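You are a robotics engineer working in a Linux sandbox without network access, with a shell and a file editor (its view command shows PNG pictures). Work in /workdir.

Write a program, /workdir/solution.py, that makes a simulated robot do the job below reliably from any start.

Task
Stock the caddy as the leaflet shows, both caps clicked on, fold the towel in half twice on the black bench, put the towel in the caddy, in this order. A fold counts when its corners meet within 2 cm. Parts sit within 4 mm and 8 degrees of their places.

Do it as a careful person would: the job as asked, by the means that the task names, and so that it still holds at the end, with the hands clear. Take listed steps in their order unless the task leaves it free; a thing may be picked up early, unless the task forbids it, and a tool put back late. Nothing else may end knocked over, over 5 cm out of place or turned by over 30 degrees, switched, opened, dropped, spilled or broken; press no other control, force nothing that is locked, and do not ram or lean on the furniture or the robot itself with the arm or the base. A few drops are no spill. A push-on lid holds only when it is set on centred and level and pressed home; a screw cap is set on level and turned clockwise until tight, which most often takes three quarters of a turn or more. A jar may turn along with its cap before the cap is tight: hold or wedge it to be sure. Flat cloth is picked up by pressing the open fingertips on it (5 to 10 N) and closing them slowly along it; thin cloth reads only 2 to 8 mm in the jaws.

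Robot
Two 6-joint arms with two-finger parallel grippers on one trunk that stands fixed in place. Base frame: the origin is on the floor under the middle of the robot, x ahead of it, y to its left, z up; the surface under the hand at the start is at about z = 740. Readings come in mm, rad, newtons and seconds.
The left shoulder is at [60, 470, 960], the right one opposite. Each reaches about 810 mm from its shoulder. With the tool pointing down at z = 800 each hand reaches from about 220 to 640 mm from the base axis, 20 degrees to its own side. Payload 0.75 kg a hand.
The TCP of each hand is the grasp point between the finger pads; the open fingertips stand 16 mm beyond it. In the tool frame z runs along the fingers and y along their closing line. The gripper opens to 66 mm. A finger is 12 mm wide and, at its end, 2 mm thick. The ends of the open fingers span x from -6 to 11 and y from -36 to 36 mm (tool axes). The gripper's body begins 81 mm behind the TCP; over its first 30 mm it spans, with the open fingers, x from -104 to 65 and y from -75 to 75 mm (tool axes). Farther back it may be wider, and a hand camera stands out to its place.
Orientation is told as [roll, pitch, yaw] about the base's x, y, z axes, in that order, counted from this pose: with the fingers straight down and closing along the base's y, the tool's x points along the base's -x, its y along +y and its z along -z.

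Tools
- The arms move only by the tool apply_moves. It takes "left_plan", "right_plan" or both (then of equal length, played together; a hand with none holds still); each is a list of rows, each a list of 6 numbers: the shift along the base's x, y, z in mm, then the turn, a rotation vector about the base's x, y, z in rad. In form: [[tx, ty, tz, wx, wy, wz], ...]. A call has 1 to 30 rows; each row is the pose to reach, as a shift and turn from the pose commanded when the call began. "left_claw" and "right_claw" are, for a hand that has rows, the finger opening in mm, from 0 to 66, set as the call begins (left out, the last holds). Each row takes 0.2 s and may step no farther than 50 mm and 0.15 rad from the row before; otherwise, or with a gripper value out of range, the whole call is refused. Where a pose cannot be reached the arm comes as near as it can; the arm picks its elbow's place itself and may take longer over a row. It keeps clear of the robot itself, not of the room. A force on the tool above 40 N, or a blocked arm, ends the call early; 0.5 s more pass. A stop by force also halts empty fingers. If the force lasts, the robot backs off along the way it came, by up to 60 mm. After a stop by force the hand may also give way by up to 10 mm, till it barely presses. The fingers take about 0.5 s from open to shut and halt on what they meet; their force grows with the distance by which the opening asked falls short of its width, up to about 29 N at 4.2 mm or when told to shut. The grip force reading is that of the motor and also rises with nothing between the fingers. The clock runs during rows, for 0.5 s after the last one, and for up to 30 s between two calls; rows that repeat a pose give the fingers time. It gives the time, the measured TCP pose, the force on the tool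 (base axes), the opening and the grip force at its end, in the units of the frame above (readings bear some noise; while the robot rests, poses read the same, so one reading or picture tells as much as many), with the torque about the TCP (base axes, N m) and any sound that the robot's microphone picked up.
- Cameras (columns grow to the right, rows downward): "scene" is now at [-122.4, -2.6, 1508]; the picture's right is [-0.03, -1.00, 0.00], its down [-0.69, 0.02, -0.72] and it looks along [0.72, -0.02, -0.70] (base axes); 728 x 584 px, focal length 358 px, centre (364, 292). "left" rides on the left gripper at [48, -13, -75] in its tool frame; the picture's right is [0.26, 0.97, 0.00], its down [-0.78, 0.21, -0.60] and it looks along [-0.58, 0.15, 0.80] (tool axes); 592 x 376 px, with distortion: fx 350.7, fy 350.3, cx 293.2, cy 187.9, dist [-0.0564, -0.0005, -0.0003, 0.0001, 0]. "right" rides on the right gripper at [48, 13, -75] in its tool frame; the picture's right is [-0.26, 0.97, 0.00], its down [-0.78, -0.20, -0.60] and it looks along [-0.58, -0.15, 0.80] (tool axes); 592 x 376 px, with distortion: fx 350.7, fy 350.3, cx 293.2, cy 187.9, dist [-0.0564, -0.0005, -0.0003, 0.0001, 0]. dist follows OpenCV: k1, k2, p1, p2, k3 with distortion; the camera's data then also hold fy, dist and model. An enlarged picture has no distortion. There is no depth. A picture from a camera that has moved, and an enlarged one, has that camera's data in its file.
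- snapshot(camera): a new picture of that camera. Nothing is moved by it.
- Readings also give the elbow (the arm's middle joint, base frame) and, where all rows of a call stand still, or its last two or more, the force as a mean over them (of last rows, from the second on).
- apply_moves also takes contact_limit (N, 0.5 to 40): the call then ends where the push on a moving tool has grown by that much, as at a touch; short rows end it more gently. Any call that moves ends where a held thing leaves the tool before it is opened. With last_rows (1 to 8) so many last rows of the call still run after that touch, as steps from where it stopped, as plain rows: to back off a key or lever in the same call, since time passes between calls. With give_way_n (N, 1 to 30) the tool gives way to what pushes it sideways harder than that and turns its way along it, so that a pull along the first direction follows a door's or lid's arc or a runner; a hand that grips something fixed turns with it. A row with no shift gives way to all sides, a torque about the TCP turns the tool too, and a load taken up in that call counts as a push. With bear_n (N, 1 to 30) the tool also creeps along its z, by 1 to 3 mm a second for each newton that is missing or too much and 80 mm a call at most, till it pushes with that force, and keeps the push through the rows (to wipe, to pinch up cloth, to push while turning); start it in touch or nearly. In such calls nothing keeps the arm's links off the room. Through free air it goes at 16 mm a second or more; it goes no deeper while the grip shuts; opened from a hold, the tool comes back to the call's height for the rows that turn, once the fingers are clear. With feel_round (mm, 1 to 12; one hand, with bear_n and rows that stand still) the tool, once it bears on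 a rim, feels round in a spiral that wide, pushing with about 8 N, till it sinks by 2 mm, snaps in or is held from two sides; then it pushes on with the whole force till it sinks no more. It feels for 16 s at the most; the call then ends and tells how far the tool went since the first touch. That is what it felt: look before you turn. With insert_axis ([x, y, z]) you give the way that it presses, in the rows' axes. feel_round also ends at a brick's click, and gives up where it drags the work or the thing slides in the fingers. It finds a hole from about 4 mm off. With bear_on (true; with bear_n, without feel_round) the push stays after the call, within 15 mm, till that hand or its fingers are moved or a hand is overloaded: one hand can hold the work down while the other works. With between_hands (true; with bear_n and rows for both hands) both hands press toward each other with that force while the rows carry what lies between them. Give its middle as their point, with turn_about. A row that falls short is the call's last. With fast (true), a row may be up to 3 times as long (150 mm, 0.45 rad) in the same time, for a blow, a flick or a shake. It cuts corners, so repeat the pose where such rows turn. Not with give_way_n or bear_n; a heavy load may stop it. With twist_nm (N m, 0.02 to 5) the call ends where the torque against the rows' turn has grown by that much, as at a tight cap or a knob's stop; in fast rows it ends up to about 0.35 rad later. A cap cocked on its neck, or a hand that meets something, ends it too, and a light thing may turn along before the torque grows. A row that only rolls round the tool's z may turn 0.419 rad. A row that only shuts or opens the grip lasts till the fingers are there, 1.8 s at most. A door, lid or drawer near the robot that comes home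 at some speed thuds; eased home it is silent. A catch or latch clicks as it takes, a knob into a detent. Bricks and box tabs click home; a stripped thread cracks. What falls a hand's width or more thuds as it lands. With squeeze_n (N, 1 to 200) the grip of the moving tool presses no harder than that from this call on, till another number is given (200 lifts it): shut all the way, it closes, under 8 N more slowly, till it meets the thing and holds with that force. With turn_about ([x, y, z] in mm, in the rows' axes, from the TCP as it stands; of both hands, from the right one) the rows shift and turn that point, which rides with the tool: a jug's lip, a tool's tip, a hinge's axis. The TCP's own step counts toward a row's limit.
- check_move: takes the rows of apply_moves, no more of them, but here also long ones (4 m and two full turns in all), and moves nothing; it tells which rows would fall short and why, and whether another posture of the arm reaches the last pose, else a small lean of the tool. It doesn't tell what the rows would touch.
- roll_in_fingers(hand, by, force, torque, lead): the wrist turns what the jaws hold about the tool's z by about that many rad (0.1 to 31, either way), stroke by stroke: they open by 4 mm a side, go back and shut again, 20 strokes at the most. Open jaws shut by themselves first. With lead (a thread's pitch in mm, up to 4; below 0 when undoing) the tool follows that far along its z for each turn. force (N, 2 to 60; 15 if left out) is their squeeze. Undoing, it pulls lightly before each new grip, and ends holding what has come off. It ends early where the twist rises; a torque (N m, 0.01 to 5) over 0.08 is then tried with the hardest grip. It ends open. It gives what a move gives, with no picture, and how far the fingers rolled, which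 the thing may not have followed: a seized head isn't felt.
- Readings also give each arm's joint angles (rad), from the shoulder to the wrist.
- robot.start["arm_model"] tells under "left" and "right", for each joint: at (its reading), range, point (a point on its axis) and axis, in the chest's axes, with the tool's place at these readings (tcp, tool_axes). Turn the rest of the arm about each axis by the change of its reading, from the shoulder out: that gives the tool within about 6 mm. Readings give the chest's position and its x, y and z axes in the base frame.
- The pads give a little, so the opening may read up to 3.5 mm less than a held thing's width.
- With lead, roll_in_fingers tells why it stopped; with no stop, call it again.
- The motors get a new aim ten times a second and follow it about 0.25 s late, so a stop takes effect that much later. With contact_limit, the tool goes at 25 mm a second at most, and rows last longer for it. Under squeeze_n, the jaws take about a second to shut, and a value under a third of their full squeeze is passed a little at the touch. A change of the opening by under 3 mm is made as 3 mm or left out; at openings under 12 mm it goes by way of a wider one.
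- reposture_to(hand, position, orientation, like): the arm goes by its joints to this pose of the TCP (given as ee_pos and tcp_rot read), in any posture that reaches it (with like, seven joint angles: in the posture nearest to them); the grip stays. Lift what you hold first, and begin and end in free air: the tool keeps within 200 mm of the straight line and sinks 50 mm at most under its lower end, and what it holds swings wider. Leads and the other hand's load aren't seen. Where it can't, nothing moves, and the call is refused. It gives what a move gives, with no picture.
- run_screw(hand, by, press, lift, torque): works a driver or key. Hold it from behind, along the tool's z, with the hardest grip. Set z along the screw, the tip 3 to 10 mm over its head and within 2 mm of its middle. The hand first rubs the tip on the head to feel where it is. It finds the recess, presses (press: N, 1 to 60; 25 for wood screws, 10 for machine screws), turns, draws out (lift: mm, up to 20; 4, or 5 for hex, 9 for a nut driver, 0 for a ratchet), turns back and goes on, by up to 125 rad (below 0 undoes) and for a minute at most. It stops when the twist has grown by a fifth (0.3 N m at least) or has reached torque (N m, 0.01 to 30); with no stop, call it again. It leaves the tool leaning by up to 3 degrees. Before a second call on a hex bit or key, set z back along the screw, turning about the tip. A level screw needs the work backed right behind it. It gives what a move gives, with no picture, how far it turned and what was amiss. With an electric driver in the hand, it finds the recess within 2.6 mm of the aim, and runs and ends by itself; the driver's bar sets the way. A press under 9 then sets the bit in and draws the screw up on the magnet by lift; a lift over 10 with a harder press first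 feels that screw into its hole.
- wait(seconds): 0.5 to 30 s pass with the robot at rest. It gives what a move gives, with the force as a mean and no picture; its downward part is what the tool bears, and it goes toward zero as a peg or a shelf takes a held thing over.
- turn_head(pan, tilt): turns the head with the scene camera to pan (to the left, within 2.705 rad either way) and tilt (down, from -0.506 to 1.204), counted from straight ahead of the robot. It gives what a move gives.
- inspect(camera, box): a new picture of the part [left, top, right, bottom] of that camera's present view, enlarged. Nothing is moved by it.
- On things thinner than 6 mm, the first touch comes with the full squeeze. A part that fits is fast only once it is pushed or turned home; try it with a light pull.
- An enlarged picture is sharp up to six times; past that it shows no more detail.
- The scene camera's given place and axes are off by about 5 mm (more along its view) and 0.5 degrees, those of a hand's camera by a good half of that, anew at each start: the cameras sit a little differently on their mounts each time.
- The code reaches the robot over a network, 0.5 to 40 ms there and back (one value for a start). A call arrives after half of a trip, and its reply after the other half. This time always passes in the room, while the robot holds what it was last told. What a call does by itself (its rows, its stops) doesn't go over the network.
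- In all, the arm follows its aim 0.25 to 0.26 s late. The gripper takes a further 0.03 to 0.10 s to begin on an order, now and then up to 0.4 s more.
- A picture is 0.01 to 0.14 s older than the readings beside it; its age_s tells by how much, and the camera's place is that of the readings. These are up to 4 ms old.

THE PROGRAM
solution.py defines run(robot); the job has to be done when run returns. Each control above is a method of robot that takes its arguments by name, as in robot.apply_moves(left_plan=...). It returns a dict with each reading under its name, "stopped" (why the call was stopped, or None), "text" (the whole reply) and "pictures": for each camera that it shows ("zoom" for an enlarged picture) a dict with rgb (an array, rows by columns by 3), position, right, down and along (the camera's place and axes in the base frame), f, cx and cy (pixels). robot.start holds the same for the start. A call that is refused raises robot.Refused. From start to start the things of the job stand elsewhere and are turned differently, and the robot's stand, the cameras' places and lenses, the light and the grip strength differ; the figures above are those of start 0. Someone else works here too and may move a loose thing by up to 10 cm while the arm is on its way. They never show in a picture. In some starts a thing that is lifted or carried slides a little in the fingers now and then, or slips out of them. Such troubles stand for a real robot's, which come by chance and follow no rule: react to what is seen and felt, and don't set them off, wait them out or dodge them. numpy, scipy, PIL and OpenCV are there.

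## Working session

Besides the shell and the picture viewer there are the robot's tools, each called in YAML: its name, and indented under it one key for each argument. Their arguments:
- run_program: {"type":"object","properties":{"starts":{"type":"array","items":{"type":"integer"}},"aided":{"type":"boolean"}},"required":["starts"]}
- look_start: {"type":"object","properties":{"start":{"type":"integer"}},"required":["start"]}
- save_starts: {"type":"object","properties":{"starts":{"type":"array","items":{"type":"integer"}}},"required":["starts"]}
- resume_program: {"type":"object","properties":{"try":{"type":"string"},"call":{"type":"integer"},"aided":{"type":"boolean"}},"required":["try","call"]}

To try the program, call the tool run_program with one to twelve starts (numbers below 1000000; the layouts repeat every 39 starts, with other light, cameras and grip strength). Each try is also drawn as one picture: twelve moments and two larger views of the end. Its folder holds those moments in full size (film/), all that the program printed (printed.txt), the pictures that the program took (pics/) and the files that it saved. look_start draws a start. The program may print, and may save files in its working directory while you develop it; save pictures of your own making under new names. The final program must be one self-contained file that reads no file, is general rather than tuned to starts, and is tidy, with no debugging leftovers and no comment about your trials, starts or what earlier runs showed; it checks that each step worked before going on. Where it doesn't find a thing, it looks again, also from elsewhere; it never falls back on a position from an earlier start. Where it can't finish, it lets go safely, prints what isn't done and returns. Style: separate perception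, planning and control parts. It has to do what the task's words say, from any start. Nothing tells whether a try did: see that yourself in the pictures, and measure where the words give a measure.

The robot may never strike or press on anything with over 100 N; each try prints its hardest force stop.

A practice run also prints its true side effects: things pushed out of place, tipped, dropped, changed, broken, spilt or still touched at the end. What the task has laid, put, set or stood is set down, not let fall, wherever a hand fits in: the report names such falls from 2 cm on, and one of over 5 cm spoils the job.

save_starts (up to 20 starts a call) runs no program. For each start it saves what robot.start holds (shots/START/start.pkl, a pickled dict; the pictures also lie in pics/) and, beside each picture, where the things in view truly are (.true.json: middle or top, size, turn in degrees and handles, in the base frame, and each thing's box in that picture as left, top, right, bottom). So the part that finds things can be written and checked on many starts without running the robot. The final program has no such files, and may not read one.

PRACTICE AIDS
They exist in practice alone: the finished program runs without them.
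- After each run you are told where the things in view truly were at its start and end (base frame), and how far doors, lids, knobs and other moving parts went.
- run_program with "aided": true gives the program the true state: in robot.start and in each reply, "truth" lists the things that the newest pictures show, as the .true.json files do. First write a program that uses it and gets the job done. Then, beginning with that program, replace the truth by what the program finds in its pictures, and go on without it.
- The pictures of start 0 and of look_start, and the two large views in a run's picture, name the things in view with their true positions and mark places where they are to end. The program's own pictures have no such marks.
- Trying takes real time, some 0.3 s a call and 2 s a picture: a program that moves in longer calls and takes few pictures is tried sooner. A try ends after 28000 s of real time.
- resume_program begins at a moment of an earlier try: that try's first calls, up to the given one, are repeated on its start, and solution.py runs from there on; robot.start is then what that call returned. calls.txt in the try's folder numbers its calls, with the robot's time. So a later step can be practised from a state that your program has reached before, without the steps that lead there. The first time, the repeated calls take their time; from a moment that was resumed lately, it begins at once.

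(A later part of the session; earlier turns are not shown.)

```bash
cd /workdir && ls runs/099_start48 runs/099_start48/film runs/099_start40/film && cat runs/099_start48/log.txt | tail -30 && cat runs/099_start48/printed.txt | tail && echo ---- && cat runs/099_start40/log.txt | tail -70; cat src/s_job.py src/x_k.py src/x_i.py src/x_h.py
```

```text
runs/099_start40/film:
00_0s.png
01_8s.png
02_27s.png
03_36s.png
04_54s.png
05_77s.png
06_96s.png
07_117s.png
08_141s.png
09_158s.png
10_191s.png
11_219s.png

runs/099_start48:
calls.txt
film
film.png
log.txt
p
pics
printed.txt
solution.py

runs/099_start48/film:
00_0s.png
01_2s.png
02_10s.png
03_21s.png
04_22s.png
05_33s.png
06_41s.png
07_55s.png
08_63s.png
09_74s.png
10_80s.png
11_86s.png
settled 2 [1.48, 0.65]
edge left [443.6, 189.3, 746.0] d -3.26
edge right [454.4, -212.0, 746.0] d -1.01
 # 39 54.0 apply L [442.1, 170.6, 772.4] F [-6.6, 6.9, 2.5] op 53.4 R [457.0, -192.0, 775.9] F [-3.5, -3.1, 0.0] op 54.1  
 # 40 54.7 apply R [454.1, -192.9, 772.6] F [-2.8, -1.5, 2.9] op 54.1  
settled 2 [1.48, 0.85]
 # 41 55.6 apply L [444.1, 168.8, 763.7] F [-5.8, 5.4, 3.2] op 53.4 R [454.1, -192.7, 762.5] F [0.0, 0.4, 3.2] op 54.1  
 # 42 57.2 apply L [445.4, 167.8, 759.7] F [-6.1, 4.5, 7.6] op 53.6 R [454.7, -192.3, 758.9] F [-3.1, -2.0, 10.2] op 53.8 {'bear_n': 3.0, 'insert_axis': [0.0, 0.0, -1.0]} 
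pressed [1.98, -2.98, -3.3] [0.13, 1.18, -4.1]
 # 43 62.9 apply L [447.2, 165.8, 759.7] F [-5.9, 5.6, 6.0] op 4.8 R [455.7, -191.2, 758.6] F [-0.4, 0.2, 4.6] op 8.2 {'squeeze_n': 6, 'bear_n': 3.0, 'insert_axis': [0.0, 0.0, -1.0], 'left_claw': 0.0, 'right_claw': 0.0} 
 # 44 63.8 apply L [447.2, 165.7, 759.7] F [-4.3, 2.7, 6.6] op 3.8 R [455.6, -191.3, 758.5] F [-0.9, 0.4, 6.2] op 8.2 {'left_claw': 0.0, 'right_claw': 0.0, 'squeeze_n': 200, 'bear_n': 3.0, 'insert_axis': [0.0, 0.0, -1.0]} 
 # 45 65.0 apply L [444.9, 168.8, 777.2] F [-1.3, -0.1, -4.9] op 3.8 R [450.2, -194.8, 775.6] F [-1.7, -0.2, -4.9] op 8.0  
RES op 3.8 8.0
 # 46 65.9 apply L [447.9, 167.0, 764.9] F [-7.9, 6.8, 1.9] op 3.8 R [454.4, -191.2, 762.3] F [-9.6, -5.7, 3.6] op 8.0  
 # 47 67.2 apply R [455.8, -190.8, 762.2] F [-7.4, -5.7, 2.6] op 54.4 {'right_claw': 54.0} 
 # 48 68.8 apply R [445.4, -224.5, 782.4] F [8.0, 12.5, -5.1] op 54.2  
 # 49 70.1 apply R [442.6, -225.9, 814.5] F [-1.1, 6.2, -6.1] op 60.2 {'right_claw': 60.0} 
 # 50 71.4 apply L [450.5, 161.8, 766.4] F [-0.6, 0.4, 2.4] op 54.2 {'left_claw': 54.0} 
 # 51 72.9 apply L [449.2, 215.5, 784.9] F [8.3, -6.1, -3.6] op 54.2  
 # 52 74.3 apply L [446.9, 217.6, 818.8] F [-0.4, 0.8, -5.3] op 60.3 {'left_claw': 60.0} 
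 # 53 79.2 apply R [334.5, -483.4, 1026.7] F [0.3, 0.4, -5.4] op 60.3  
 # 54 80.0 repos R [339.9, -482.2, 1035.1] F [-2.7, -0.6, -4.2] op 60.3 {'hand': 'right'} 
 # 55 84.9 apply L [337.1, 484.1, 1029.1] F [-1.0, -1.1, -5.0] op 60.3  
 # 56 85.7 repos L [339.7, 481.6, 1033.9] F [-0.6, 0.8, -4.9] op 60.3 {'hand': 'left'} 
RES FAIL 56 the fingers did not catch the towel cleanly
PICF 57
track [371.3, -366.1, 739.8] yaw 0.1 tilt 0.6 q 0.86 0.93 537 true [360.0, -375.0, 744.0] -90.0
towel [472.6, -539.0, 752.0] 588.2 210.7 0.61 corners [319.1, -282.7] [624.7, -798.6] [642.7, -794.5] [473.6, -278.8] true [[307.0, -273.0, 772.0], [314.0, -453.0, 910.0], [294.0, -486.0, 905.0], [488.0, -371.0, 794.0]]
RES FAIL 60 the towel's edge is not where it should be
PICF 61
Setback: the fingers did not catch the towel cleanly
Setback: the towel's edge is not where it should be
----
towel [386.9, 226.1, 764.0] 200.1 181.1 0.25 corners [304.9, 307.4] [309.6, 131.9] [490.0, 142.7] [443.0, 323.4] true [[489.0, 159.0, 749.0], [451.0, 139.0, 743.0], [455.0, 130.0, 748.0], [487.0, 136.0, 751.0]]
RES is 200 181
PIC2 86
RES 2 45 [[38.0, 20.0], [4.0, -9.0], [36.0, -3.0]]
track [360.2, -365.5, 739.9] yaw 0.5 tilt 0.1 q 0.89 1.0 538 true [360.0, -375.0, 744.0] -90.0
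towel [386.9, 226.1, 764.0] 200.1 181.1 0.25 corners [304.9, 307.4] [309.6, 131.9] [490.0, 142.7] [443.6, 323.0] true [[489.0, 159.0, 749.0], [451.0, 139.0, 743.0], [455.0, 130.0, 748.0], [487.0, 136.0, 751.0]]
 # 90 147.8 apply L [385.8, 218.2, 793.9] F [1.8, -0.3, 2.9] op 60.2 {'left_claw': 60.0} 
settled 0 [0.96]
 # 91 148.8 apply L [386.1, 217.9, 779.7] F [1.3, -0.5, 2.5] op 60.2  
 # 92 150.3 apply L [386.5, 217.5, 769.3] F [-0.7, 1.0, 10.0] op 60.1 {'bear_n': 6, 'insert_axis': [0.0, 0.0, -1.0]} 
 # 93 154.0 apply L [385.6, 217.6, 769.3] F [-2.4, 3.4, 8.6] op 59.9 {'bear_n': 6, 'insert_axis': [0.0, 0.0, -1.0]} 
 # 94 157.7 apply L [384.3, 215.6, 769.2] F [-2.5, 2.3, 8.9] op 59.7 {'bear_n': 6, 'insert_axis': [0.0, 0.0, -1.0]} 
 # 95 159.1 apply L [382.2, 217.6, 805.1] F [0.1, -0.6, -5.7] op 60.2  
 # 96 163.0 apply L [339.0, 485.1, 1030.5] F [0.8, -0.8, -4.2] op 60.2  
 # 97 163.8 repos L [341.0, 481.7, 1037.4] F [-4.9, -0.3, -4.5] op 60.2 {'hand': 'left'} 
towel [368.2, 218.5, 764.0] 201.2 179.3 0.24 corners [292.9, 315.1] [307.0, 132.9] [445.4, 124.8] [463.1, 293.7] true [[293.0, 294.0, 747.0], [337.0, 308.0, 743.0], [334.0, 317.0, 748.0], [301.0, 318.0, 750.0]]
PICW 99
RES W 47 [[44.0, 14.0], [3.0, -9.0], [36.0, -10.0]]
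RES is 201 179
track [360.2, -365.5, 739.9] yaw 0.5 tilt 0.1 q 0.9 1.0 538 true [360.0, -375.0, 744.0] -90.0
towel [368.2, 218.5, 764.0] 201.2 179.3 0.24 corners [293.4, 315.2] [307.0, 132.9] [446.0, 124.9] [463.1, 293.7] true [[293.0, 294.0, 747.0], [337.0, 308.0, 743.0], [334.0, 317.0, 748.0], [301.0, 318.0, 750.0]]
 # 103 169.8 apply R [358.1, 128.6, 787.3] F [-2.6, -9.7, 2.7] op 66.0 {'right_claw': 66.0} 
 # 104 170.7 apply R [359.4, 127.4, 787.4] F [-5.5, -15.2, 2.8] op 66.0  
settled 1 [1.13]
edge right [363.6, 123.3, 764.0] d -7.81
 # 106 171.6 apply R [363.3, 141.2, 817.3] F [-5.7, -17.9, 1.8] op 66.0  
 # 107 173.1 apply R [362.9, 137.5, 804.9] F [4.8, 14.5, -2.3] op 66.0  
 # 108 174.3 apply R [363.2, 139.4, 815.1] F [-2.9, -11.5, 0.9] op 66.0  
settled 3 [30.5]
 # 109 175.9 apply R [361.6, 140.1, 802.6] F [4.2, 13.9, -2.0] op 66.0  
 # 110 177.0 apply R [361.2, 139.3, 792.9] F [4.5, 10.6, -0.1] op 66.0 {'bear_n': 12, 'insert_axis': [0.0, 0.0, -1.0]} ['right hand out of reach, approached as far as the arm can: row 3 (row 3: joint 2 at its end (1 is at the shoulder); short by 0.0 mm and 0.0 rad)']
pressed [0.2, 4.16, 17.94]
 # 111 178.5 apply R [360.7, 138.4, 792.9] F [-4.0, -14.0, 2.2] op 45.0 {'squeeze_n': 6, 'bear_n': 12, 'insert_axis': [0.0, 0.0, -1.0], 'right_claw': 0.0} ['right hand out of reach, approached as far as the arm can: row 1 (row 1: joint 2 at its end (1 is at the shoulder); short by 2.0 mm and 0.0 rad)']
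 # 112 179.4 apply R [360.1, 140.1, 791.8] F [2.1, 6.2, 0.9] op 0.0 {'right_claw': 0.0, 'squeeze_n': 200, 'bear_n': 12, 'insert_axis': [0.0, 0.0, -1.0]} ['right hand out of reach, approached as far as the arm can: row 2 (row 2: joint 2 at its end (1 is at the shoulder); short by 0.0 mm and 0.0 rad)']
 # 113 180.7 apply R [356.0, 136.9, 811.4] F [3.0, 7.0, -0.6] op 0.0  
RES op 0.0
 # 114 181.8 apply R [355.8, 137.4, 807.7] F [-5.6, -15.7, 1.2] op 0.0  
 # 115 183.1 apply R [356.5, 139.3, 810.1] F [0.0, -0.3, 0.1] op 65.6 {'right_claw': 66.0} 
 # 116 184.3 apply R [356.3, 138.0, 829.5] F [-1.6, -2.8, -3.8] op 65.6  
 # 117 185.6 apply R [356.2, 136.8, 869.2] F [5.0, 22.0, -3.2] op 59.6 {'right_claw': 60.0} 
 # 118 190.8 apply R [337.7, -482.5, 1026.6] F [-6.3, 1.1, -3.1] op 59.6  
 # 119 191.5 repos R [341.2, -482.1, 1033.6] F [-6.3, 0.5, -4.2] op 59.6 {'hand': 'right'} 
RES FAIL 119 the fingers did not catch the towel cleanly
PICF 120
track [360.2, -365.5, 739.8] yaw 0.5 tilt 0.1 q 0.89 1.0 538 true [360.0, -375.0, 744.0] -90.0
towel [368.2, 218.5, 764.0] 201.2 179.3 0.24 corners [292.9, 315.1] [307.0, 132.9] [446.0, 124.9] [462.5, 294.1] true [[293.0, 294.0, 747.0], [337.0, 308.0, 743.0], [334.0, 317.0, 748.0], [301.0, 318.0, 750.0]]
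 # 124 197.6 apply R [357.5, 127.8, 785.4] F [-5.5, -18.2, 2.1] op 65.6 {'right_claw': 66.0} 
 # 125 198.3 apply R [358.3, 128.3, 785.2] F [1.6, 6.2, -4.1] op 65.6  
 # 126 199.0 apply R [361.0, 127.6, 788.5] F [5.5, 18.9, -5.2] op 65.6  
settled 2 [0.86]
edge right [363.7, 124.6, 764.0] d -9.16
 # 128 200.0 apply R [364.0, 140.9, 818.1] F [-5.6, -19.1, 2.6] op 65.6  
 # 129 201.3 apply R [362.6, 138.7, 809.8] F [1.4, 1.7, -1.4] op 65.6  
 # 130 202.5 apply R [362.2, 138.7, 814.8] F [-4.8, -17.0, 2.2] op 65.6  
settled 3 [29.9]
 # 131 203.8 apply R [361.7, 141.6, 808.7] F [3.4, 8.5, -0.5] op 65.6  
 # 132 204.9 apply R [362.1, 142.6, 801.8] F [1.3, 3.5, 2.9] op 65.6 {'bear_n': 15, 'insert_axis': [0.0, 0.0, -1.0]} ['right hand out of reach, approached as far as the arm can: row 3 (row 3: joint 2 at its end (1 is at the shoulder); short by 0.0 mm and 0.0 rad)']
pressed [1.0, 6.1, 26.8]
 # 133 206.2 apply R [361.3, 142.2, 799.8] F [0.7, -1.0, 3.0] op 47.6 {'squeeze_n': 6, 'bear_n': 15, 'insert_axis': [0.0, 0.0, -1.0], 'right_claw': 0.0} ['right hand out of reach, approached as far as the arm can: row 1 (row 1: joint 2 at its end (1 is at the shoulder); short by 2.0 mm and 0.0 rad)']
 # 134 207.1 apply R [360.2, 140.6, 790.5] F [2.5, 6.6, 0.8] op 0.0 {'right_claw': 0.0, 'squeeze_n': 200, 'bear_n': 15, 'insert_axis': [0.0, 0.0, -1.0]} ['right hand out of reach, approached as far as the arm can: row 2 (row 2: joint 2 at its end (1 is at the shoulder); short by 0.0 mm and 0.0 rad)']
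 # 135 208.2 apply R [354.7, 136.8, 811.8] F [0.4, -0.9, 0.4] op 0.0  
RES op 0.0
 # 136 209.4 apply R [355.5, 140.3, 813.2] F [2.3, 8.4, 0.5] op 0.0  
 # 137 210.7 apply R [356.5, 139.0, 812.4] F [-5.6, -16.1, 2.4] op 65.8 {'right_claw': 66.0} 
 # 138 211.8 apply R [356.7, 140.4, 834.6] F [-0.6, -2.7, -3.9] op 65.8  
 # 139 213.2 apply R [356.4, 137.1, 871.7] F [4.9, 19.4, -2.3] op 59.8 {'right_claw': 60.0} 
 # 140 218.5 apply R [340.9, -482.9, 1029.0] F [-6.3, 1.0, -3.5] op 59.8  
 # 141 219.3 repos R [344.0, -481.6, 1031.3] F [-6.4, 1.7, -3.3] op 59.8 {'hand': 'right'} 
RES FAIL 141 the fingers did not catch the towel cleanly
PICF 142


class Job:
    """The whole task; each step is checked, and tried again where it went wrong."""

    def __init__(self, robot):
        self.troubles = (Failure, robot.Refused)
        self.rig = Rig(robot)
        self.eyes = Eyes(self.rig)
        self.hands = Hands(self.rig, self.eyes)
        self.stocker = Stocker(self.rig, self.eyes, self.hands)
        self.folder = Folder(self.rig, self.eyes, self.hands, self.stocker)

    def prepare(self):
        """Find the things, and show each hand camera its fingers against the bright towel."""
        for arm in self.rig.arms.values():
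            self.rig.anchor(arm)
        self.stocker.survey()
        towel, caddy = self.stocker.towel, self.stocker.caddy
        bare = [spot for spot in towel.middle + grid(300, 400, 0, step=10.0)
                if -120 < towel.depth(spot) < -25 and spot[0] > towel.middle[0] - 100 and caddy.inverse()(spot)[1] > 135]
        for arm in self.rig.arms.values():
            position = towel.middle + 90 * SIDES[arm.side] * towel.left - 60 * towel.ahead + 130 * UP
            lean = max(0.0, arm.chain.least_lean(position) + 0.1)
            self.rig.travel({arm: [(position, tool_axes(arm.chain.outward(position) / 2, lean))]})
            self.eyes.calibrate(arm, bare)
            self.hands.park(arm)
        self.folder.known = True

    def free_hands(self):
        """Set down whatever is held, and take the hands out of the way."""
        for arm in self.rig.arms.values():
            for step in (self.stocker.put_aside, self.folder.drop, self.hands.park):
                try:
                    step(arm)
                except self.troubles as trouble:
                    dev_log("RES FREE", str(trouble)[:70])  # dev
                    print(f"While freeing the {arm.side} hand: {trouble}")

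    def keep_at(self, step, is_done, setbacks):
        """Repeat a step till its work is seen to be done; tells whether it is."""
        for _ in range(setbacks + 5):
            try:
                step()
            except self.troubles as trouble:
                print(f"Setback: {trouble}")
                dev_log("RES FAIL", self.rig.calls, str(trouble)[:70]); dev_bench(self.rig)  # dev
                self.free_hands()
                setbacks -= 1
            if is_done() or setbacks < 0:
                break
        return is_done()

    def do(self):
        """Work through the task in its order; gives what is left undone."""
        stocker, folder = self.stocker, self.folder
        steps = [("finding the things", self.prepare, lambda: folder.known, 2)]
        steps += [(seat.name, lambda seat=seat: stocker.advance(seat), lambda seat=seat: seat in stocker.filled, 5) for seat in LEAFLET]
        steps += [("the towel's first fold", folder.advance, lambda: folder.folds >= 1, 3),
                  ("the towel's second fold", folder.advance, lambda: folder.folds >= 2, 3),
                  ("the towel in the caddy", folder.advance, lambda: folder.stowed, 3)]
        while steps and self.keep_at(*steps[0][1:]):
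            dev_step(steps[0][0], self)  # dev
            steps.pop(0)
        self.free_hands()
        return [step[0] for step in steps]


def run(robot):
    dev_variant()  # dev
    undone = Job(robot).do()
    dev_log("RES undone", len(undone))  # dev
    print("Not done: " + "; ".join(undone) + "." if undone else "The caddy is stocked and the folded towel lies in it.")
CL=[0]
def clear2(rig):
    L=rig.left; k=0
    rig.call('snapshot',camera='scene')
    for t in sorted([t for t in TRUTH if 'size' in t and 'centre' in t and t['name'] in NAMES.values()],key=lambda t:-t['size'][2]):
        c=np.array(t['centre'])
        if 270<c[0]<570 and c[1]<435:
            r=tool_axes(0); g=at_height(c,740+max(22,t['size'][2]-15)); h=vec(345+60*CL[0],515-0*CL[0],g[2]+1); k+=1; CL[0]+=1
            rig.follow({L:[(g+90*UP,r),(g,r)]},left_claw=66,speed=240); rig.claw([L],0,2)
            rig.follow({L:[(g+75*UP,r),(h+75*UP,r),(h,r)]},speed=240); rig.claw([L],66,1); rig.move(L,h+80*UP,speed=240)
    return k
def run(robot):
    dev_variant()
    END_PINCH.least=STACK_PINCH.least=1.5
    job=Job(robot); rig,st,fo=job.rig,job.stocker,job.folder
    for a in rig.arms.values(): rig.anchor(a)
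    for _ in range(4):
        if not clear2(rig): break
    job.prepare(); t=fo.see()[0]; C=dev_corners(); d=at_height(C.mean(0)-np.mean([t.corner(a,b) for a in(1,-1) for b in(1,-1)],0),0)
    for a in rig.arms.values(): a.offset.learn(t.middle,t.middle+d)
    T=truth('caddy','top')
    if T: st.arm.offset.learn(st.caddy.origin,at_height(T[0]['top'],740))
    steps=[("the towel's first fold", fo.advance, lambda: fo.folds >= 1, 1),("the towel's second fold", fo.advance, lambda: fo.folds >= 2, 1),("the towel in the caddy", fo.advance, lambda: fo.stowed, 1)][:P.get('n',3)]
    while steps and job.keep_at(*steps[0][1:]):
        dev_step(steps[0][0], job); steps.pop(0)
def run(robot):
    dev_variant()
    job=Job(robot); rig=job.rig; arm=rig.left
    def look(tag):
        job.eyes.around(vec(440,50,740),140,60); rig.call('snapshot',camera='left'); H=dev_corners(); dev_log('RES',tag,(H-H[1])[[0,2,3]],arm.pose()[0],arm.opening)
    look('landed'); rig.anchor(arm)
    p,a=arm.pose()
    for s in P['steps']:
        if np.isscalar(s): rig.claw([arm],s,2)
        else: rig.travel({arm:[(p+vec(*q),a) for q in s]},110)
        look(str(s))
def run(robot):
    dev_variant()
    job=Job(robot); rig,st,fo=job.rig,job.stocker,job.folder
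    st.filled=list(LEAFLET)
    job.prepare(); t=fo.see()[0]; C=dev_corners(); d=at_height(C.mean(0)-np.mean([t.corner(a,b) for a in(1,-1) for b in(1,-1)],0),0)
    for a in rig.arms.values(): a.offset.learn(t.middle,t.middle+d)
    st.inspect()
    steps=[("the towel's first fold", fo.advance, lambda: fo.folds >= 1, 3),("the towel's second fold", fo.advance, lambda: fo.folds >= 2, 3),("the towel in the caddy", fo.advance, lambda: fo.stowed, 3)][:P.get('n',3)]
    while steps and job.keep_at(*steps[0][1:]):
        dev_step(steps[0][0], job); steps.pop(0)
```

```bash
cd /workdir && grep -n -E "RES|edge|pressed|towel" runs/099_start40/log.txt | head -60 | cut -c1-260; ls runs/099_start40/p runs/099_start48/p
```

```text
2:RES {'END_SHORT': 12.5, 'END_AHEAD': 0.5}
32:towel [420.5, -15.7, 746.0] 408.3 310.1 0.98 corners [274.8, 194.0] [264.5, -204.1] [555.7, -221.4] [567.6, 174.4] true [[274.0, 190.0, 743.0], [261.0, -212.0, 743.0], [557.0, -231.0, 743.0], [571.0, 170.0, 743.0]]
34:towel [420.5, -15.7, 746.0] 408.3 310.2 0.98 corners [274.8, 194.0] [264.5, -204.1] [555.7, -221.4] [567.6, 174.4] true [[274.0, 190.0, 743.0], [261.0, -212.0, 743.0], [557.0, -231.0, 743.0], [571.0, 170.0, 743.0]]
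38:edge left [269.8, 158.4, 746.0] d 3.14
39:edge right [257.7, -182.0, 746.0] d 2.79
40:RES sh -3.1 -2.8
44:edge left [419.1, 170.7, 746.0] d -3.34
45:edge right [404.8, -222.3, 746.0] d -4.96
50:pressed [0.68, -1.72, -3.1] [2.56, 1.97, -3.3]
54:RES op 7.2 4.3
67:towel [372.2, 316.9, 752.0] 395.2 149.3 0.4 corners [357.7, 509.9] [307.2, 124.5] [451.3, 123.7] [438.5, 509.2] true [[370.0, 516.0, 743.0], [449.0, 126.0, 743.0], [453.0, 118.0, 748.0], [382.0, 496.0, 760.0]]
68:RES is 395 149
69:RES F1 [12.0, -20.0] [4.0, -8.0]
72:towel [372.2, 316.9, 752.0] 395.2 149.3 0.4 corners [356.8, 508.8] [307.2, 124.5] [451.3, 123.7] [438.5, 509.2] true [[370.0, 516.0, 743.0], [449.0, 126.0, 743.0], [453.0, 118.0, 748.0], [382.0, 496.0, 760.0]]
75:edge left [387.7, 115.4, 752.0] d 2.31
78:edge left [353.0, 506.5, 752.0] d 8.06
83:pressed [1.83, 0.54, -5.41]
87:RES op 6.2
96:towel [386.9, 226.1, 764.0] 200.1 181.1 0.25 corners [304.9, 307.4] [309.6, 131.9] [490.0, 142.7] [443.0, 323.4] true [[489.0, 159.0, 749.0], [451.0, 139.0, 743.0], [455.0, 130.0, 748.0], [487.0, 136.0, 751.0]]
97:RES is 200 181
99:RES 2 45 [[38.0, 20.0], [4.0, -9.0], [36.0, -3.0]]
101:towel [386.9, 226.1, 764.0] 200.1 181.1 0.25 corners [304.9, 307.4] [309.6, 131.9] [490.0, 142.7] [443.6, 323.0] true [[489.0, 159.0, 749.0], [451.0, 139.0, 743.0], [455.0, 130.0, 748.0], [487.0, 136.0, 751.0]]
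111:towel [368.2, 218.5, 764.0] 201.2 179.3 0.24 corners [292.9, 315.1] [307.0, 132.9] [445.4, 124.8] [463.1, 293.7] true [[293.0, 294.0, 747.0], [337.0, 308.0, 743.0], [334.0, 317.0, 748.0], [301.0, 318.0, 750.0]]
113:RES W 47 [[44.0, 14.0], [3.0, -9.0], [36.0, -10.0]]
114:RES is 201 179
116:towel [368.2, 218.5, 764.0] 201.2 179.3 0.24 corners [293.4, 315.2] [307.0, 132.9] [446.0, 124.9] [463.1, 293.7] true [[293.0, 294.0, 747.0], [337.0, 308.0, 743.0], [334.0, 317.0, 748.0], [301.0, 318.0, 750.0]]
120:edge right [363.6, 123.3, 764.0] d -7.81
127:pressed [0.2, 4.16, 17.94]
131:RES op 0.0
138:RES FAIL 119 the fingers did not catch the towel cleanly
141:towel [368.2, 218.5, 764.0] 201.2 179.3 0.24 corners [292.9, 315.1] [307.0, 132.9] [446.0, 124.9] [462.5, 294.1] true [[293.0, 294.0, 747.0], [337.0, 308.0, 743.0], [334.0, 317.0, 748.0], [301.0, 318.0, 750.0]]
146:edge right [363.7, 124.6, 764.0] d -9.16
153:pressed [1.0, 6.1, 26.8]
157:RES op 0.0
164:RES FAIL 141 the fingers did not catch the towel cleanly
runs/099_start40/p:
001_scene.json
001_scene.png
004_scene.json
004_scene.png
020_scene.json
020_scene.png
023_zoom.json
023_zoom.png
024_zoom.json
024_zoom.png
026_left.json
026_left.png
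029_right.json
029_right.png
031_zoom.json
031_zoom.png
032_zoom.json
032_zoom.png
033_zoom.json
033_zoom.png
034_zoom.json
034_zoom.png
035_zoom.json
035_zoom.png
038_left.json
038_left.png
039_right.json
039_right.png
042_left.json
042_left.png
043_right.json
043_right.png
062_zoom.json
062_zoom.png
063_zoom.json
063_zoom.png
064_zoom.json
064_zoom.png
065_zoom.json
065_zoom.png
066_zoom.json
066_zoom.png
068_left.json
068_left.png
070_left.json
070_left.png
078_zoom.json
078_zoom.png
085_zoom.json
085_zoom.png
086_zoom.json
086_zoom.png
087_zoom.json
087_zoom.png
088_zoom.json
088_zoom.png
089_zoom.json
089_zoom.png
098_zoom.json
098_zoom.png
099_zoom.json
099_zoom.png
100_zoom.json
100_zoom.png
101_zoom.json
101_zoom.png
102_zoom.json
102_zoom.png
105_right.json
105_right.png
120_zoom.json
120_zoom.png
121_zoom.json
121_zoom.png
122_zoom.json
122_zoom.png
123_zoom.json
123_zoom.png
127_right.json
127_right.png
142_zoom.json
142_zoom.png

runs/099_start48/p:
001_scene.json
001_scene.png
004_scene.json
004_scene.png
015_scene.json
015_scene.png
018_zoom.json
018_zoom.png
019_zoom.json
019_zoom.png
021_left.json
021_left.png
024_right.json
024_right.png
026_zoom.json
026_zoom.png
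027_zoom.json
027_zoom.png
028_zoom.json
028_zoom.png
029_zoom.json
029_zoom.png
030_zoom.json
030_zoom.png
032_left.json
032_left.png
033_right.json
033_right.png
037_left.json
037_left.png
038_right.json
038_right.png
057_zoom.json
057_zoom.png
058_zoom.json
058_zoom.png
059_zoom.json
059_zoom.png
060_zoom.json
060_zoom.png
061_zoom.json
061_zoom.png
```

View /workdir/runs/099_start40/film.png

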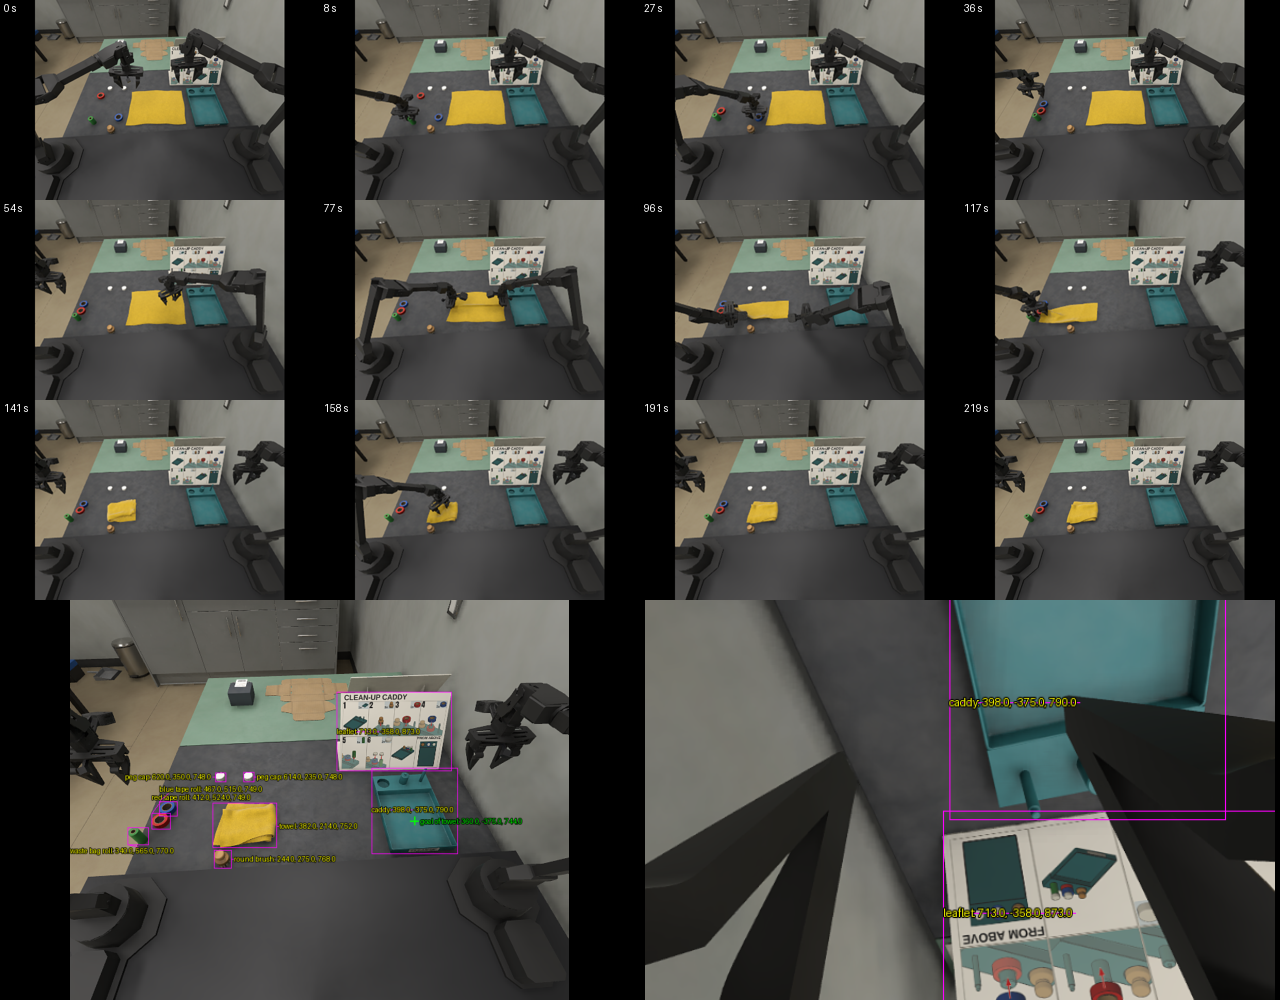

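```bash
cd /workdir && sed -n 50,68p runs/099_start40/log.txt | cut -c1-220; cat dev/hook.py; python3 dev/hook.py 62; cat src/p_ctl.py
```

```text
pressed [0.68, -1.72, -3.1] [2.56, 1.97, -3.3]
 # 47 76.6 apply L [417.9, 147.5, 760.1] F [-2.2, 2.0, 6.1] op 9.9 R [408.7, -199.9, 759.7] F [-2.0, -1.5, 6.8] op 5.5 {'squeeze_n': 6, 'bear_n': 3.0, 'insert_axis': [0.0, 0.0, -1.0], 'left_claw': 0.0, 'right_claw': 0.0}
 # 48 77.5 apply L [417.6, 147.7, 760.4] F [-4.5, 2.6, 6.8] op 7.5 R [408.3, -199.2, 759.7] F [-2.5, -1.4, 6.9] op 4.3 {'left_claw': 0.0, 'right_claw': 0.0, 'squeeze_n': 200, 'bear_n': 3.0, 'insert_axis': [0.0, 0.0, -1.0
 # 49 78.7 apply L [414.1, 148.3, 780.3] F [0.8, -2.1, -4.9] op 7.2 R [404.0, -199.8, 779.3] F [-0.7, 0.2, -5.7] op 4.3  
RES op 7.2 4.3
 # 50 79.4 repos L [417.6, 145.3, 784.5] F [0.1, -1.1, -4.9] op 7.2 {'hand': 'left'} 
 # 51 80.1 repos R [408.0, -197.2, 783.5] F [-0.4, 0.7, -5.4] op 4.3 {'hand': 'right'} 
 # 52 84.5 apply L [585.9, 319.8, 905.9] F [1.7, -3.0, 2.5] op 6.3 R [582.5, -28.9, 904.9] F [-10.3, -9.9, 0.7] op 4.2  
 # 53 88.9 apply L [360.5, 319.9, 760.8] F [1.1, -3.6, 3.1] op 6.5 R [358.0, -32.4, 761.2] F [1.4, 4.8, 2.3] op 4.5  
 # 54 90.0 apply L [359.0, 320.9, 759.7] F [0.0, -0.6, 1.4] op 24.5 {'left_claw': 24.0} 
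 # 55 91.7 apply L [326.9, 347.7, 789.1] F [3.2, -17.8, -7.4] op 24.6  
 # 56 93.1 apply L [324.2, 346.7, 821.7] F [1.1, -13.7, -11.8] op 59.5 {'left_claw': 60.0} 
 # 57 94.2 apply R [343.4, -21.1, 761.4] F [-2.4, 6.5, 5.7] op 23.9 {'right_claw': 24.0} 
 # 58 95.9 apply R [316.6, -72.8, 785.3] F [2.1, 8.9, -5.7] op 24.4  
 # 59 97.2 apply R [315.6, -74.6, 818.2] F [1.7, 6.3, -5.6] op 60.4 {'right_claw': 60.0} 
 # 60 102.6 apply L [340.0, 479.3, 1030.1] F [-6.9, 0.1, -3.2] op 59.6  
 # 61 107.9 apply R [340.5, -479.1, 1030.1] F [-6.0, 0.9, -3.5] op 60.4  
towel [372.2, 316.9, 752.0] 395.2 149.3 0.4 corners [357.7, 509.9] [307.2, 124.5] [451.3, 123.7] [438.5, 509.2] true [[370.0, 516.0, 743.0], [449.0, 126.0, 743.0], [453.0, 118.0, 748.0], [382.0, 496.0, 760.0]]
RES is 395 149
import sys,re,glob,ast,numpy as np
np.set_printoptions(linewidth=200,suppress=True,precision=2)
rows=[]
def arms(x):
    return {m[1]:(np.array(ast.literal_eval(m[2])),np.array(ast.literal_eval(m[3])),float(m[4])) for m in re.finditer(r'([LR]) (\[.*?\]) F (\[.*?\]) op ([\d.]+)',x)}
for r in sorted(glob.glob('/workdir/runs/*_start*')):
    n=int(r.split('/')[-1][:3])
    if n<int(sys.argv[1]): continue
    try: L=open(r+'/log.txt').read().split('\n')
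    except: continue
    for i,l in enumerate(L):
        if l.startswith('pressed') and l.count('[')==2:
            st=[np.array(ast.literal_eval(x)) for x in re.findall(r'\[.*?\]',l)]
            pre=[x for x in L[max(0,i-4):i] if x.startswith(' #')][-2:]; post=[x for x in L[i+1:i+6] if x.startswith(' #')][:3]
            if len(pre)<2 or len(post)<3: continue
            b=re.search(r"'bear_n': ([\d.]+)",pre[1])
            A=[arms(x) for x in pre+post]
            if not b or not all(len(a)==2 for a in A): continue
            for k,s in zip('LR',st):
                rows.append(dict(r=r.split('/')[-1].replace('start',''),k=k,bear=float(b[1]),sz=s[2],F0=A[0][k][1][2],dz=A[1][k][0][2]-A[0][k][0][2],F1=A[1][k][1][2],dz2=A[3][k][0][2]-A[1][k][0][2],op1=A[2][k][2],op2=A[3][k][2],op3=A[4][k][2],x=A[0][k][0][0],call=pre[0].split()[1]))
if __name__=='__main__':
    for b in sorted({d['bear'] for d in rows}):
        R=[d for d in rows if d['bear']==b]; op=np.array([d['op3'] for d in R])
        print(b,len(R),np.histogram(op,[-1,1.5,3.3,4.5,5.5,6.5,7.5,9.5,99])[0])
    R=[d for d in rows if d['bear']==3]
    for k in 'LR':
        for key in('sz','F0','dz','F1','dz2'): v=np.array([d[key] for d in R if d['k']==k]); print(k,key,np.percentile(v,[2,25,50,75,98]).round(1),end=' | ')
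        print()
    for d in rows:
        if d['op3']>7.5 or d['op3']<3.3 or d['op2']>9.5: print(*[round(v,1) if isinstance(v,float) else v for v in d.values()])
3.0 256 [  4   2 177  34  34   3   1   1]
3.5 170 [  1   0 120  23  24   1   1   0]
6.0 8 [0 0 4 3 0 1 0 0]
6.5 2 [0 0 2 0 0 0 0 0]
L sz [-5.3 -3.8 -3.4 -2.5 -0.7] | L F0 [2.1 2.7 3.1 4.  7.6] | L dz [-6.2 -3.7 -2.2 -1.1  0. ] | L F1 [5.5 7.1 7.6 8.3 9.3] | L dz2 [-1.3 -0.7 -0.4 -0.1  0.4] | 
R sz [-4.5 -3.9 -3.2 -2.8 -2.2] | R F0 [1.8 2.7 2.9 3.3 3.8] | R dz [-4.6 -3.8 -3.  -2.4 -1.4] | R F1 [6.6 7.7 8.2 8.6 9.6] | R dz2 [-0.9 -0.4 -0.1  0.1  0.4] | 
070_21 L 3.5 -2.7 3.6 -1.9 10.1 1.0 14.0 9.4 8.3 430.2 396
072_48 L 3.5 -3.5 3.3 -4.2 8.6 2.9 0.0 0.0 0.0 442.6 40
077_2001 L 3.0 -2.3 9.4 0.2 6.1 -2.1 0.0 0.0 0.0 512.6 446
077_2019 R 3.0 -3.5 3.1 -4.3 8.1 3.1 13.8 10.5 3.9 404.4 439
079_2030 L 3.0 -3.4 5.5 -0.4 6.6 -0.5 4.5 3.5 3.2 433.0 368
082_1 L 3.0 -3.1 2.9 -2.3 8.1 2.5 2.7 2.7 2.4 418.9 44
084_3 L 3.0 -3.6 3.9 -1.4 8.1 -1.1 0.0 0.0 0.0 380.2 390
084_3006 L 3.0 -3.4 2.8 -1.7 8.7 -1.3 0.4 0.4 0.0 379.8 395
097_4007 L 3.0 -4.2 4.5 -0.4 6.7 -2.1 0.0 0.0 0.0 534.1 485
097_4008 L 3.0 -1.5 8.1 0.1 5.5 0.0 14.3 13.2 13.2 396.7 430
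099_48 R 3.0 -4.1 3.2 -3.6 10.2 -0.4 8.2 8.2 8.0 454.1 41
# ======================================================================
# Control
# ======================================================================

class Arm:
    """One arm's state: what it reads and what it was told."""

    def __init__(self, rig, side):
        self.rig, self.side = rig, side
        self.chain = Chain(rig.readings, side)
        self.aim = None
        self.aim_known = False
        self.offset = Offset()
        self.held = None
        self.sinking = []

    def read(self, name):
        return self.rig.readings[f"{self.side}_{name}"]

    @property
    def opening(self):
        return self.read("opening")

    def pose(self):
        rotation = Rotation.from_euler("xyz", self.read("tcp_rot")).as_matrix() @ TOOL_DOWN
        return np.array(self.read("ee_pos"), float), rotation

    def joints(self):
        return self.chain.inverse(*self.pose(), np.array(self.read("joint angles"))[Chain.MOVING])

    def guess_aim(self, pushing=0.0):
        """Reckon the commanded pose anew, after the robot changed it by itself."""
        position = self.pose()[0]
        joints = self.joints() - self.chain.trailing(position)[0]
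        position, rotation, _ = self.chain.forward(joints)
        self.aim, self.aim_known = (position - pushing * UP, rotation), False

    def aims_for(self, poses, push=1.0):
        """Commands that bring the tool through these poses despite sag and, by the share push, friction."""
        joints = self.joints()
        sag, band = self.chain.trailing(self.pose()[0])
        lag = joints - self.chain.inverse(*self.aim, joints)
        drag = np.clip((sag - lag) / band, -1, 1)
        rest = lag - (sag - band * drag)
        aims = []
        for position, rotation in poses:
            target = self.chain.inverse(position, rotation, joints)
            drag = np.clip(drag + (target - joints) / 0.003, -1, 1)
            if self.aim_known:
                rest = rest * np.exp(-np.abs(target - joints) / 0.05)
            sag, band = self.chain.trailing(position)
            aims.append(self.chain.forward(target - (sag - push * band * drag) - rest)[:2])
            joints = target
        return aims


class Rig:
    """The robot's controls, in absolute poses."""

    def __init__(self, robot):
        self.robot, self.readings = robot, robot.start
        self.calls = 0  # dev
        self.arms = {side: Arm(self, side) for side in SIDES}
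        self.left, self.right = self.arms["left"], self.arms["right"]
        for arm in self.arms.values():
            arm.guess_aim()

    def call(self, control, **arguments):
        reply = getattr(self.robot, control)(**arguments)
        if "left_ee_pos" in reply:
            self.readings = reply
        dev_call(self, control, arguments, reply)  # dev
        return reply

    def anchor(self, arm, unflip=False):
        """Make the commanded pose known again, and turn a flipped wrist back if told to. The hand must be in free air."""
        joints = list(arm.read("joint angles"))
        if unflip and joints[5] < 0:
            joints[4:] = 0.0, -joints[5], joints[0]
        elif arm.aim_known:
            return
        position, rotation = arm.aim
        angles = Rotation.from_matrix(rotation @ TOOL_DOWN).as_euler("xyz")
        try:
            reply = self.call("reposture_to", hand=arm.side, position=position.tolist(),
                              orientation=angles.tolist(), like=joints)
            arm.aim_known = not reply["stopped"]
        except self.robot.Refused:
            dev_log("RES REFUSED", joints)  # dev
            pass

    def can_reach(self, arm, poses):
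        rows = [np.r_[position - arm.aim[0], turn_of(rotation @ arm.aim[1].T)].tolist() for position, rotation in poses]
        reply = self.call("check_move", **{f"{arm.side}_plan": rows})
        dev_log("check", reply["text"][:200])  # dev
        return "fall short" not in reply["text"]

    def send(self, aims, **options):
        """Play commanded poses, a list for each arm, in calls of 30 rows at the most."""
        count = len(next(iter(aims.values())))
        for first in range(0, count, 30):
            plans = {}
            for arm, poses in aims.items():
                plans[f"{arm.side}_plan"] = [
                    np.r_[position - arm.aim[0], turn_of(rotation @ arm.aim[1].T)].tolist()
                    for position, rotation in poses[first:first + 30]]
            reply = self.call("apply_moves", **plans, **options)
            for arm, poses in aims.items():
                arm.aim = poses[min(first + 30, count) - 1]
                if reply["stopped"]:
                    arm.aim, arm.aim_known = arm.pose(), False
                elif "bear_n" in options or f"{arm.side} hand out of reach" in reply["text"]:
                    arm.guess_aim(options.get("bear_n", 0.0))
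            if reply["stopped"] or not all(arm.aim is poses[min(first + 30, count) - 1] for arm, poses in aims.items()):
                break
        return reply

    def follow(self, paths, speed=150.0, **options):
        """Move one or both tools through waypoints, starting and ending gently."""
        routes = {arm: [arm.pose()] + list(path) for arm, path in paths.items()}
        lengths = np.max([[max(norm(b[0] - a[0]), 270 * norm(turn_of(b[1] @ a[1].T)), 1e-3)
                           for a, b in zip(route, route[1:])] for route in routes.values()], axis=0)
        marks = np.r_[0, np.cumsum(lengths)]
        stations, done = [], 0.0
        while done < marks[-1]:
            done = min(marks[-1], done + min(0.2 * speed, 8 + done, 4 + 0.5 * (marks[-1] - done)))
            stations.append(done)
        aims = {}
        for arm, route in routes.items():
            poses = []
            for station in stations:
                i = min(np.searchsorted(marks, station) - 1, len(lengths) - 1)
                share, (p, r), (q, s) = (station - marks[i]) / lengths[i], route[i], route[i + 1]
                poses.append((p + share * (q - p), turn(share * turn_of(s @ r.T)) @ r))
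            aims[arm] = arm.aims_for(poses)
        return self.send(split_long_steps(aims), **options)

    def travel(self, paths, speed=240.0, **options):
        """Follow waypoints through free air."""
        reply = self.follow(paths, speed, **options)
        if reply["stopped"]:
            raise Failure(f"a move was cut short ({reply['stopped']})")

    def move(self, arm, position, rotation=None, **options):
        rotation = arm.pose()[1] if rotation is None else rotation
        return self.follow({arm: [(position, rotation)]}, **options)

    def settle(self, targets, within=1.5, tries=4):
        """Nudge the tools till their readings are at the targets; tells the error left."""
        for attempt in range(tries + 1):
            errors = {arm: max(norm(p - arm.pose()[0]), 100 * norm(turn_of(r @ arm.pose()[1].T)))
                      for arm, (p, r) in targets.items()}
            astray = {arm: [targets[arm]] for arm in targets if errors[arm] > within}
            if not astray or attempt == tries:
                break
            self.travel(astray)
        dev_log("settled", attempt, list(errors.values()))  # dev
        return max(errors.values())

    def sink(self, arm, height, rotation):
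        """Lower the TCP straight down to a height, in steps that cannot overshoot it."""
        position = arm.pose()[0]
        self.travel({arm: [(at_height(position, min(position[2], height + 7)), rotation)]}, 80)
        for _ in range(3):
            short = arm.pose()[0][2] - height
            if short > 2:
                self.send({arm: [(arm.aim[0] - min(short - 1, 8) * UP, arm.aim[1])]})

    def relax(self, arm):
        """Take the push off the joints, so that the tool creeps no farther."""
        self.send(split_long_steps({arm: arm.aims_for([arm.pose()], push=0.0)}))

    def stay(self, arms, rows=1, **options):
        return self.send({arm: [arm.aim] * rows for arm in arms}, **options)

    def claw(self, arms, opening, rows=1, **options):
        return self.stay(arms, rows, **{f"{arm.side}_claw": float(opening) for arm in arms}, **options)


def split_long_steps(aims):
    """Put in rows wherever a step between commanded poses is too long for one row."""
    result = {arm: [] for arm in aims}
    last = {arm: arm.aim for arm in aims}
    for row in zip(*aims.values()):
        steps = {arm: (p - last[arm][0], turn_of(r @ last[arm][1].T)) for arm, (p, r) in zip(aims, row)}
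        count = 1 + int(max(max(norm(shift) / 48, norm(w) / 0.14) for shift, w in steps.values()))
        for arm, (shift, w) in steps.items():
            p, r = last[arm]
            result[arm] += [(p + shift * k / count, turn(w * k / count) @ r) for k in range(1, count + 1)]
            last[arm] = result[arm][-1]
    return result
```

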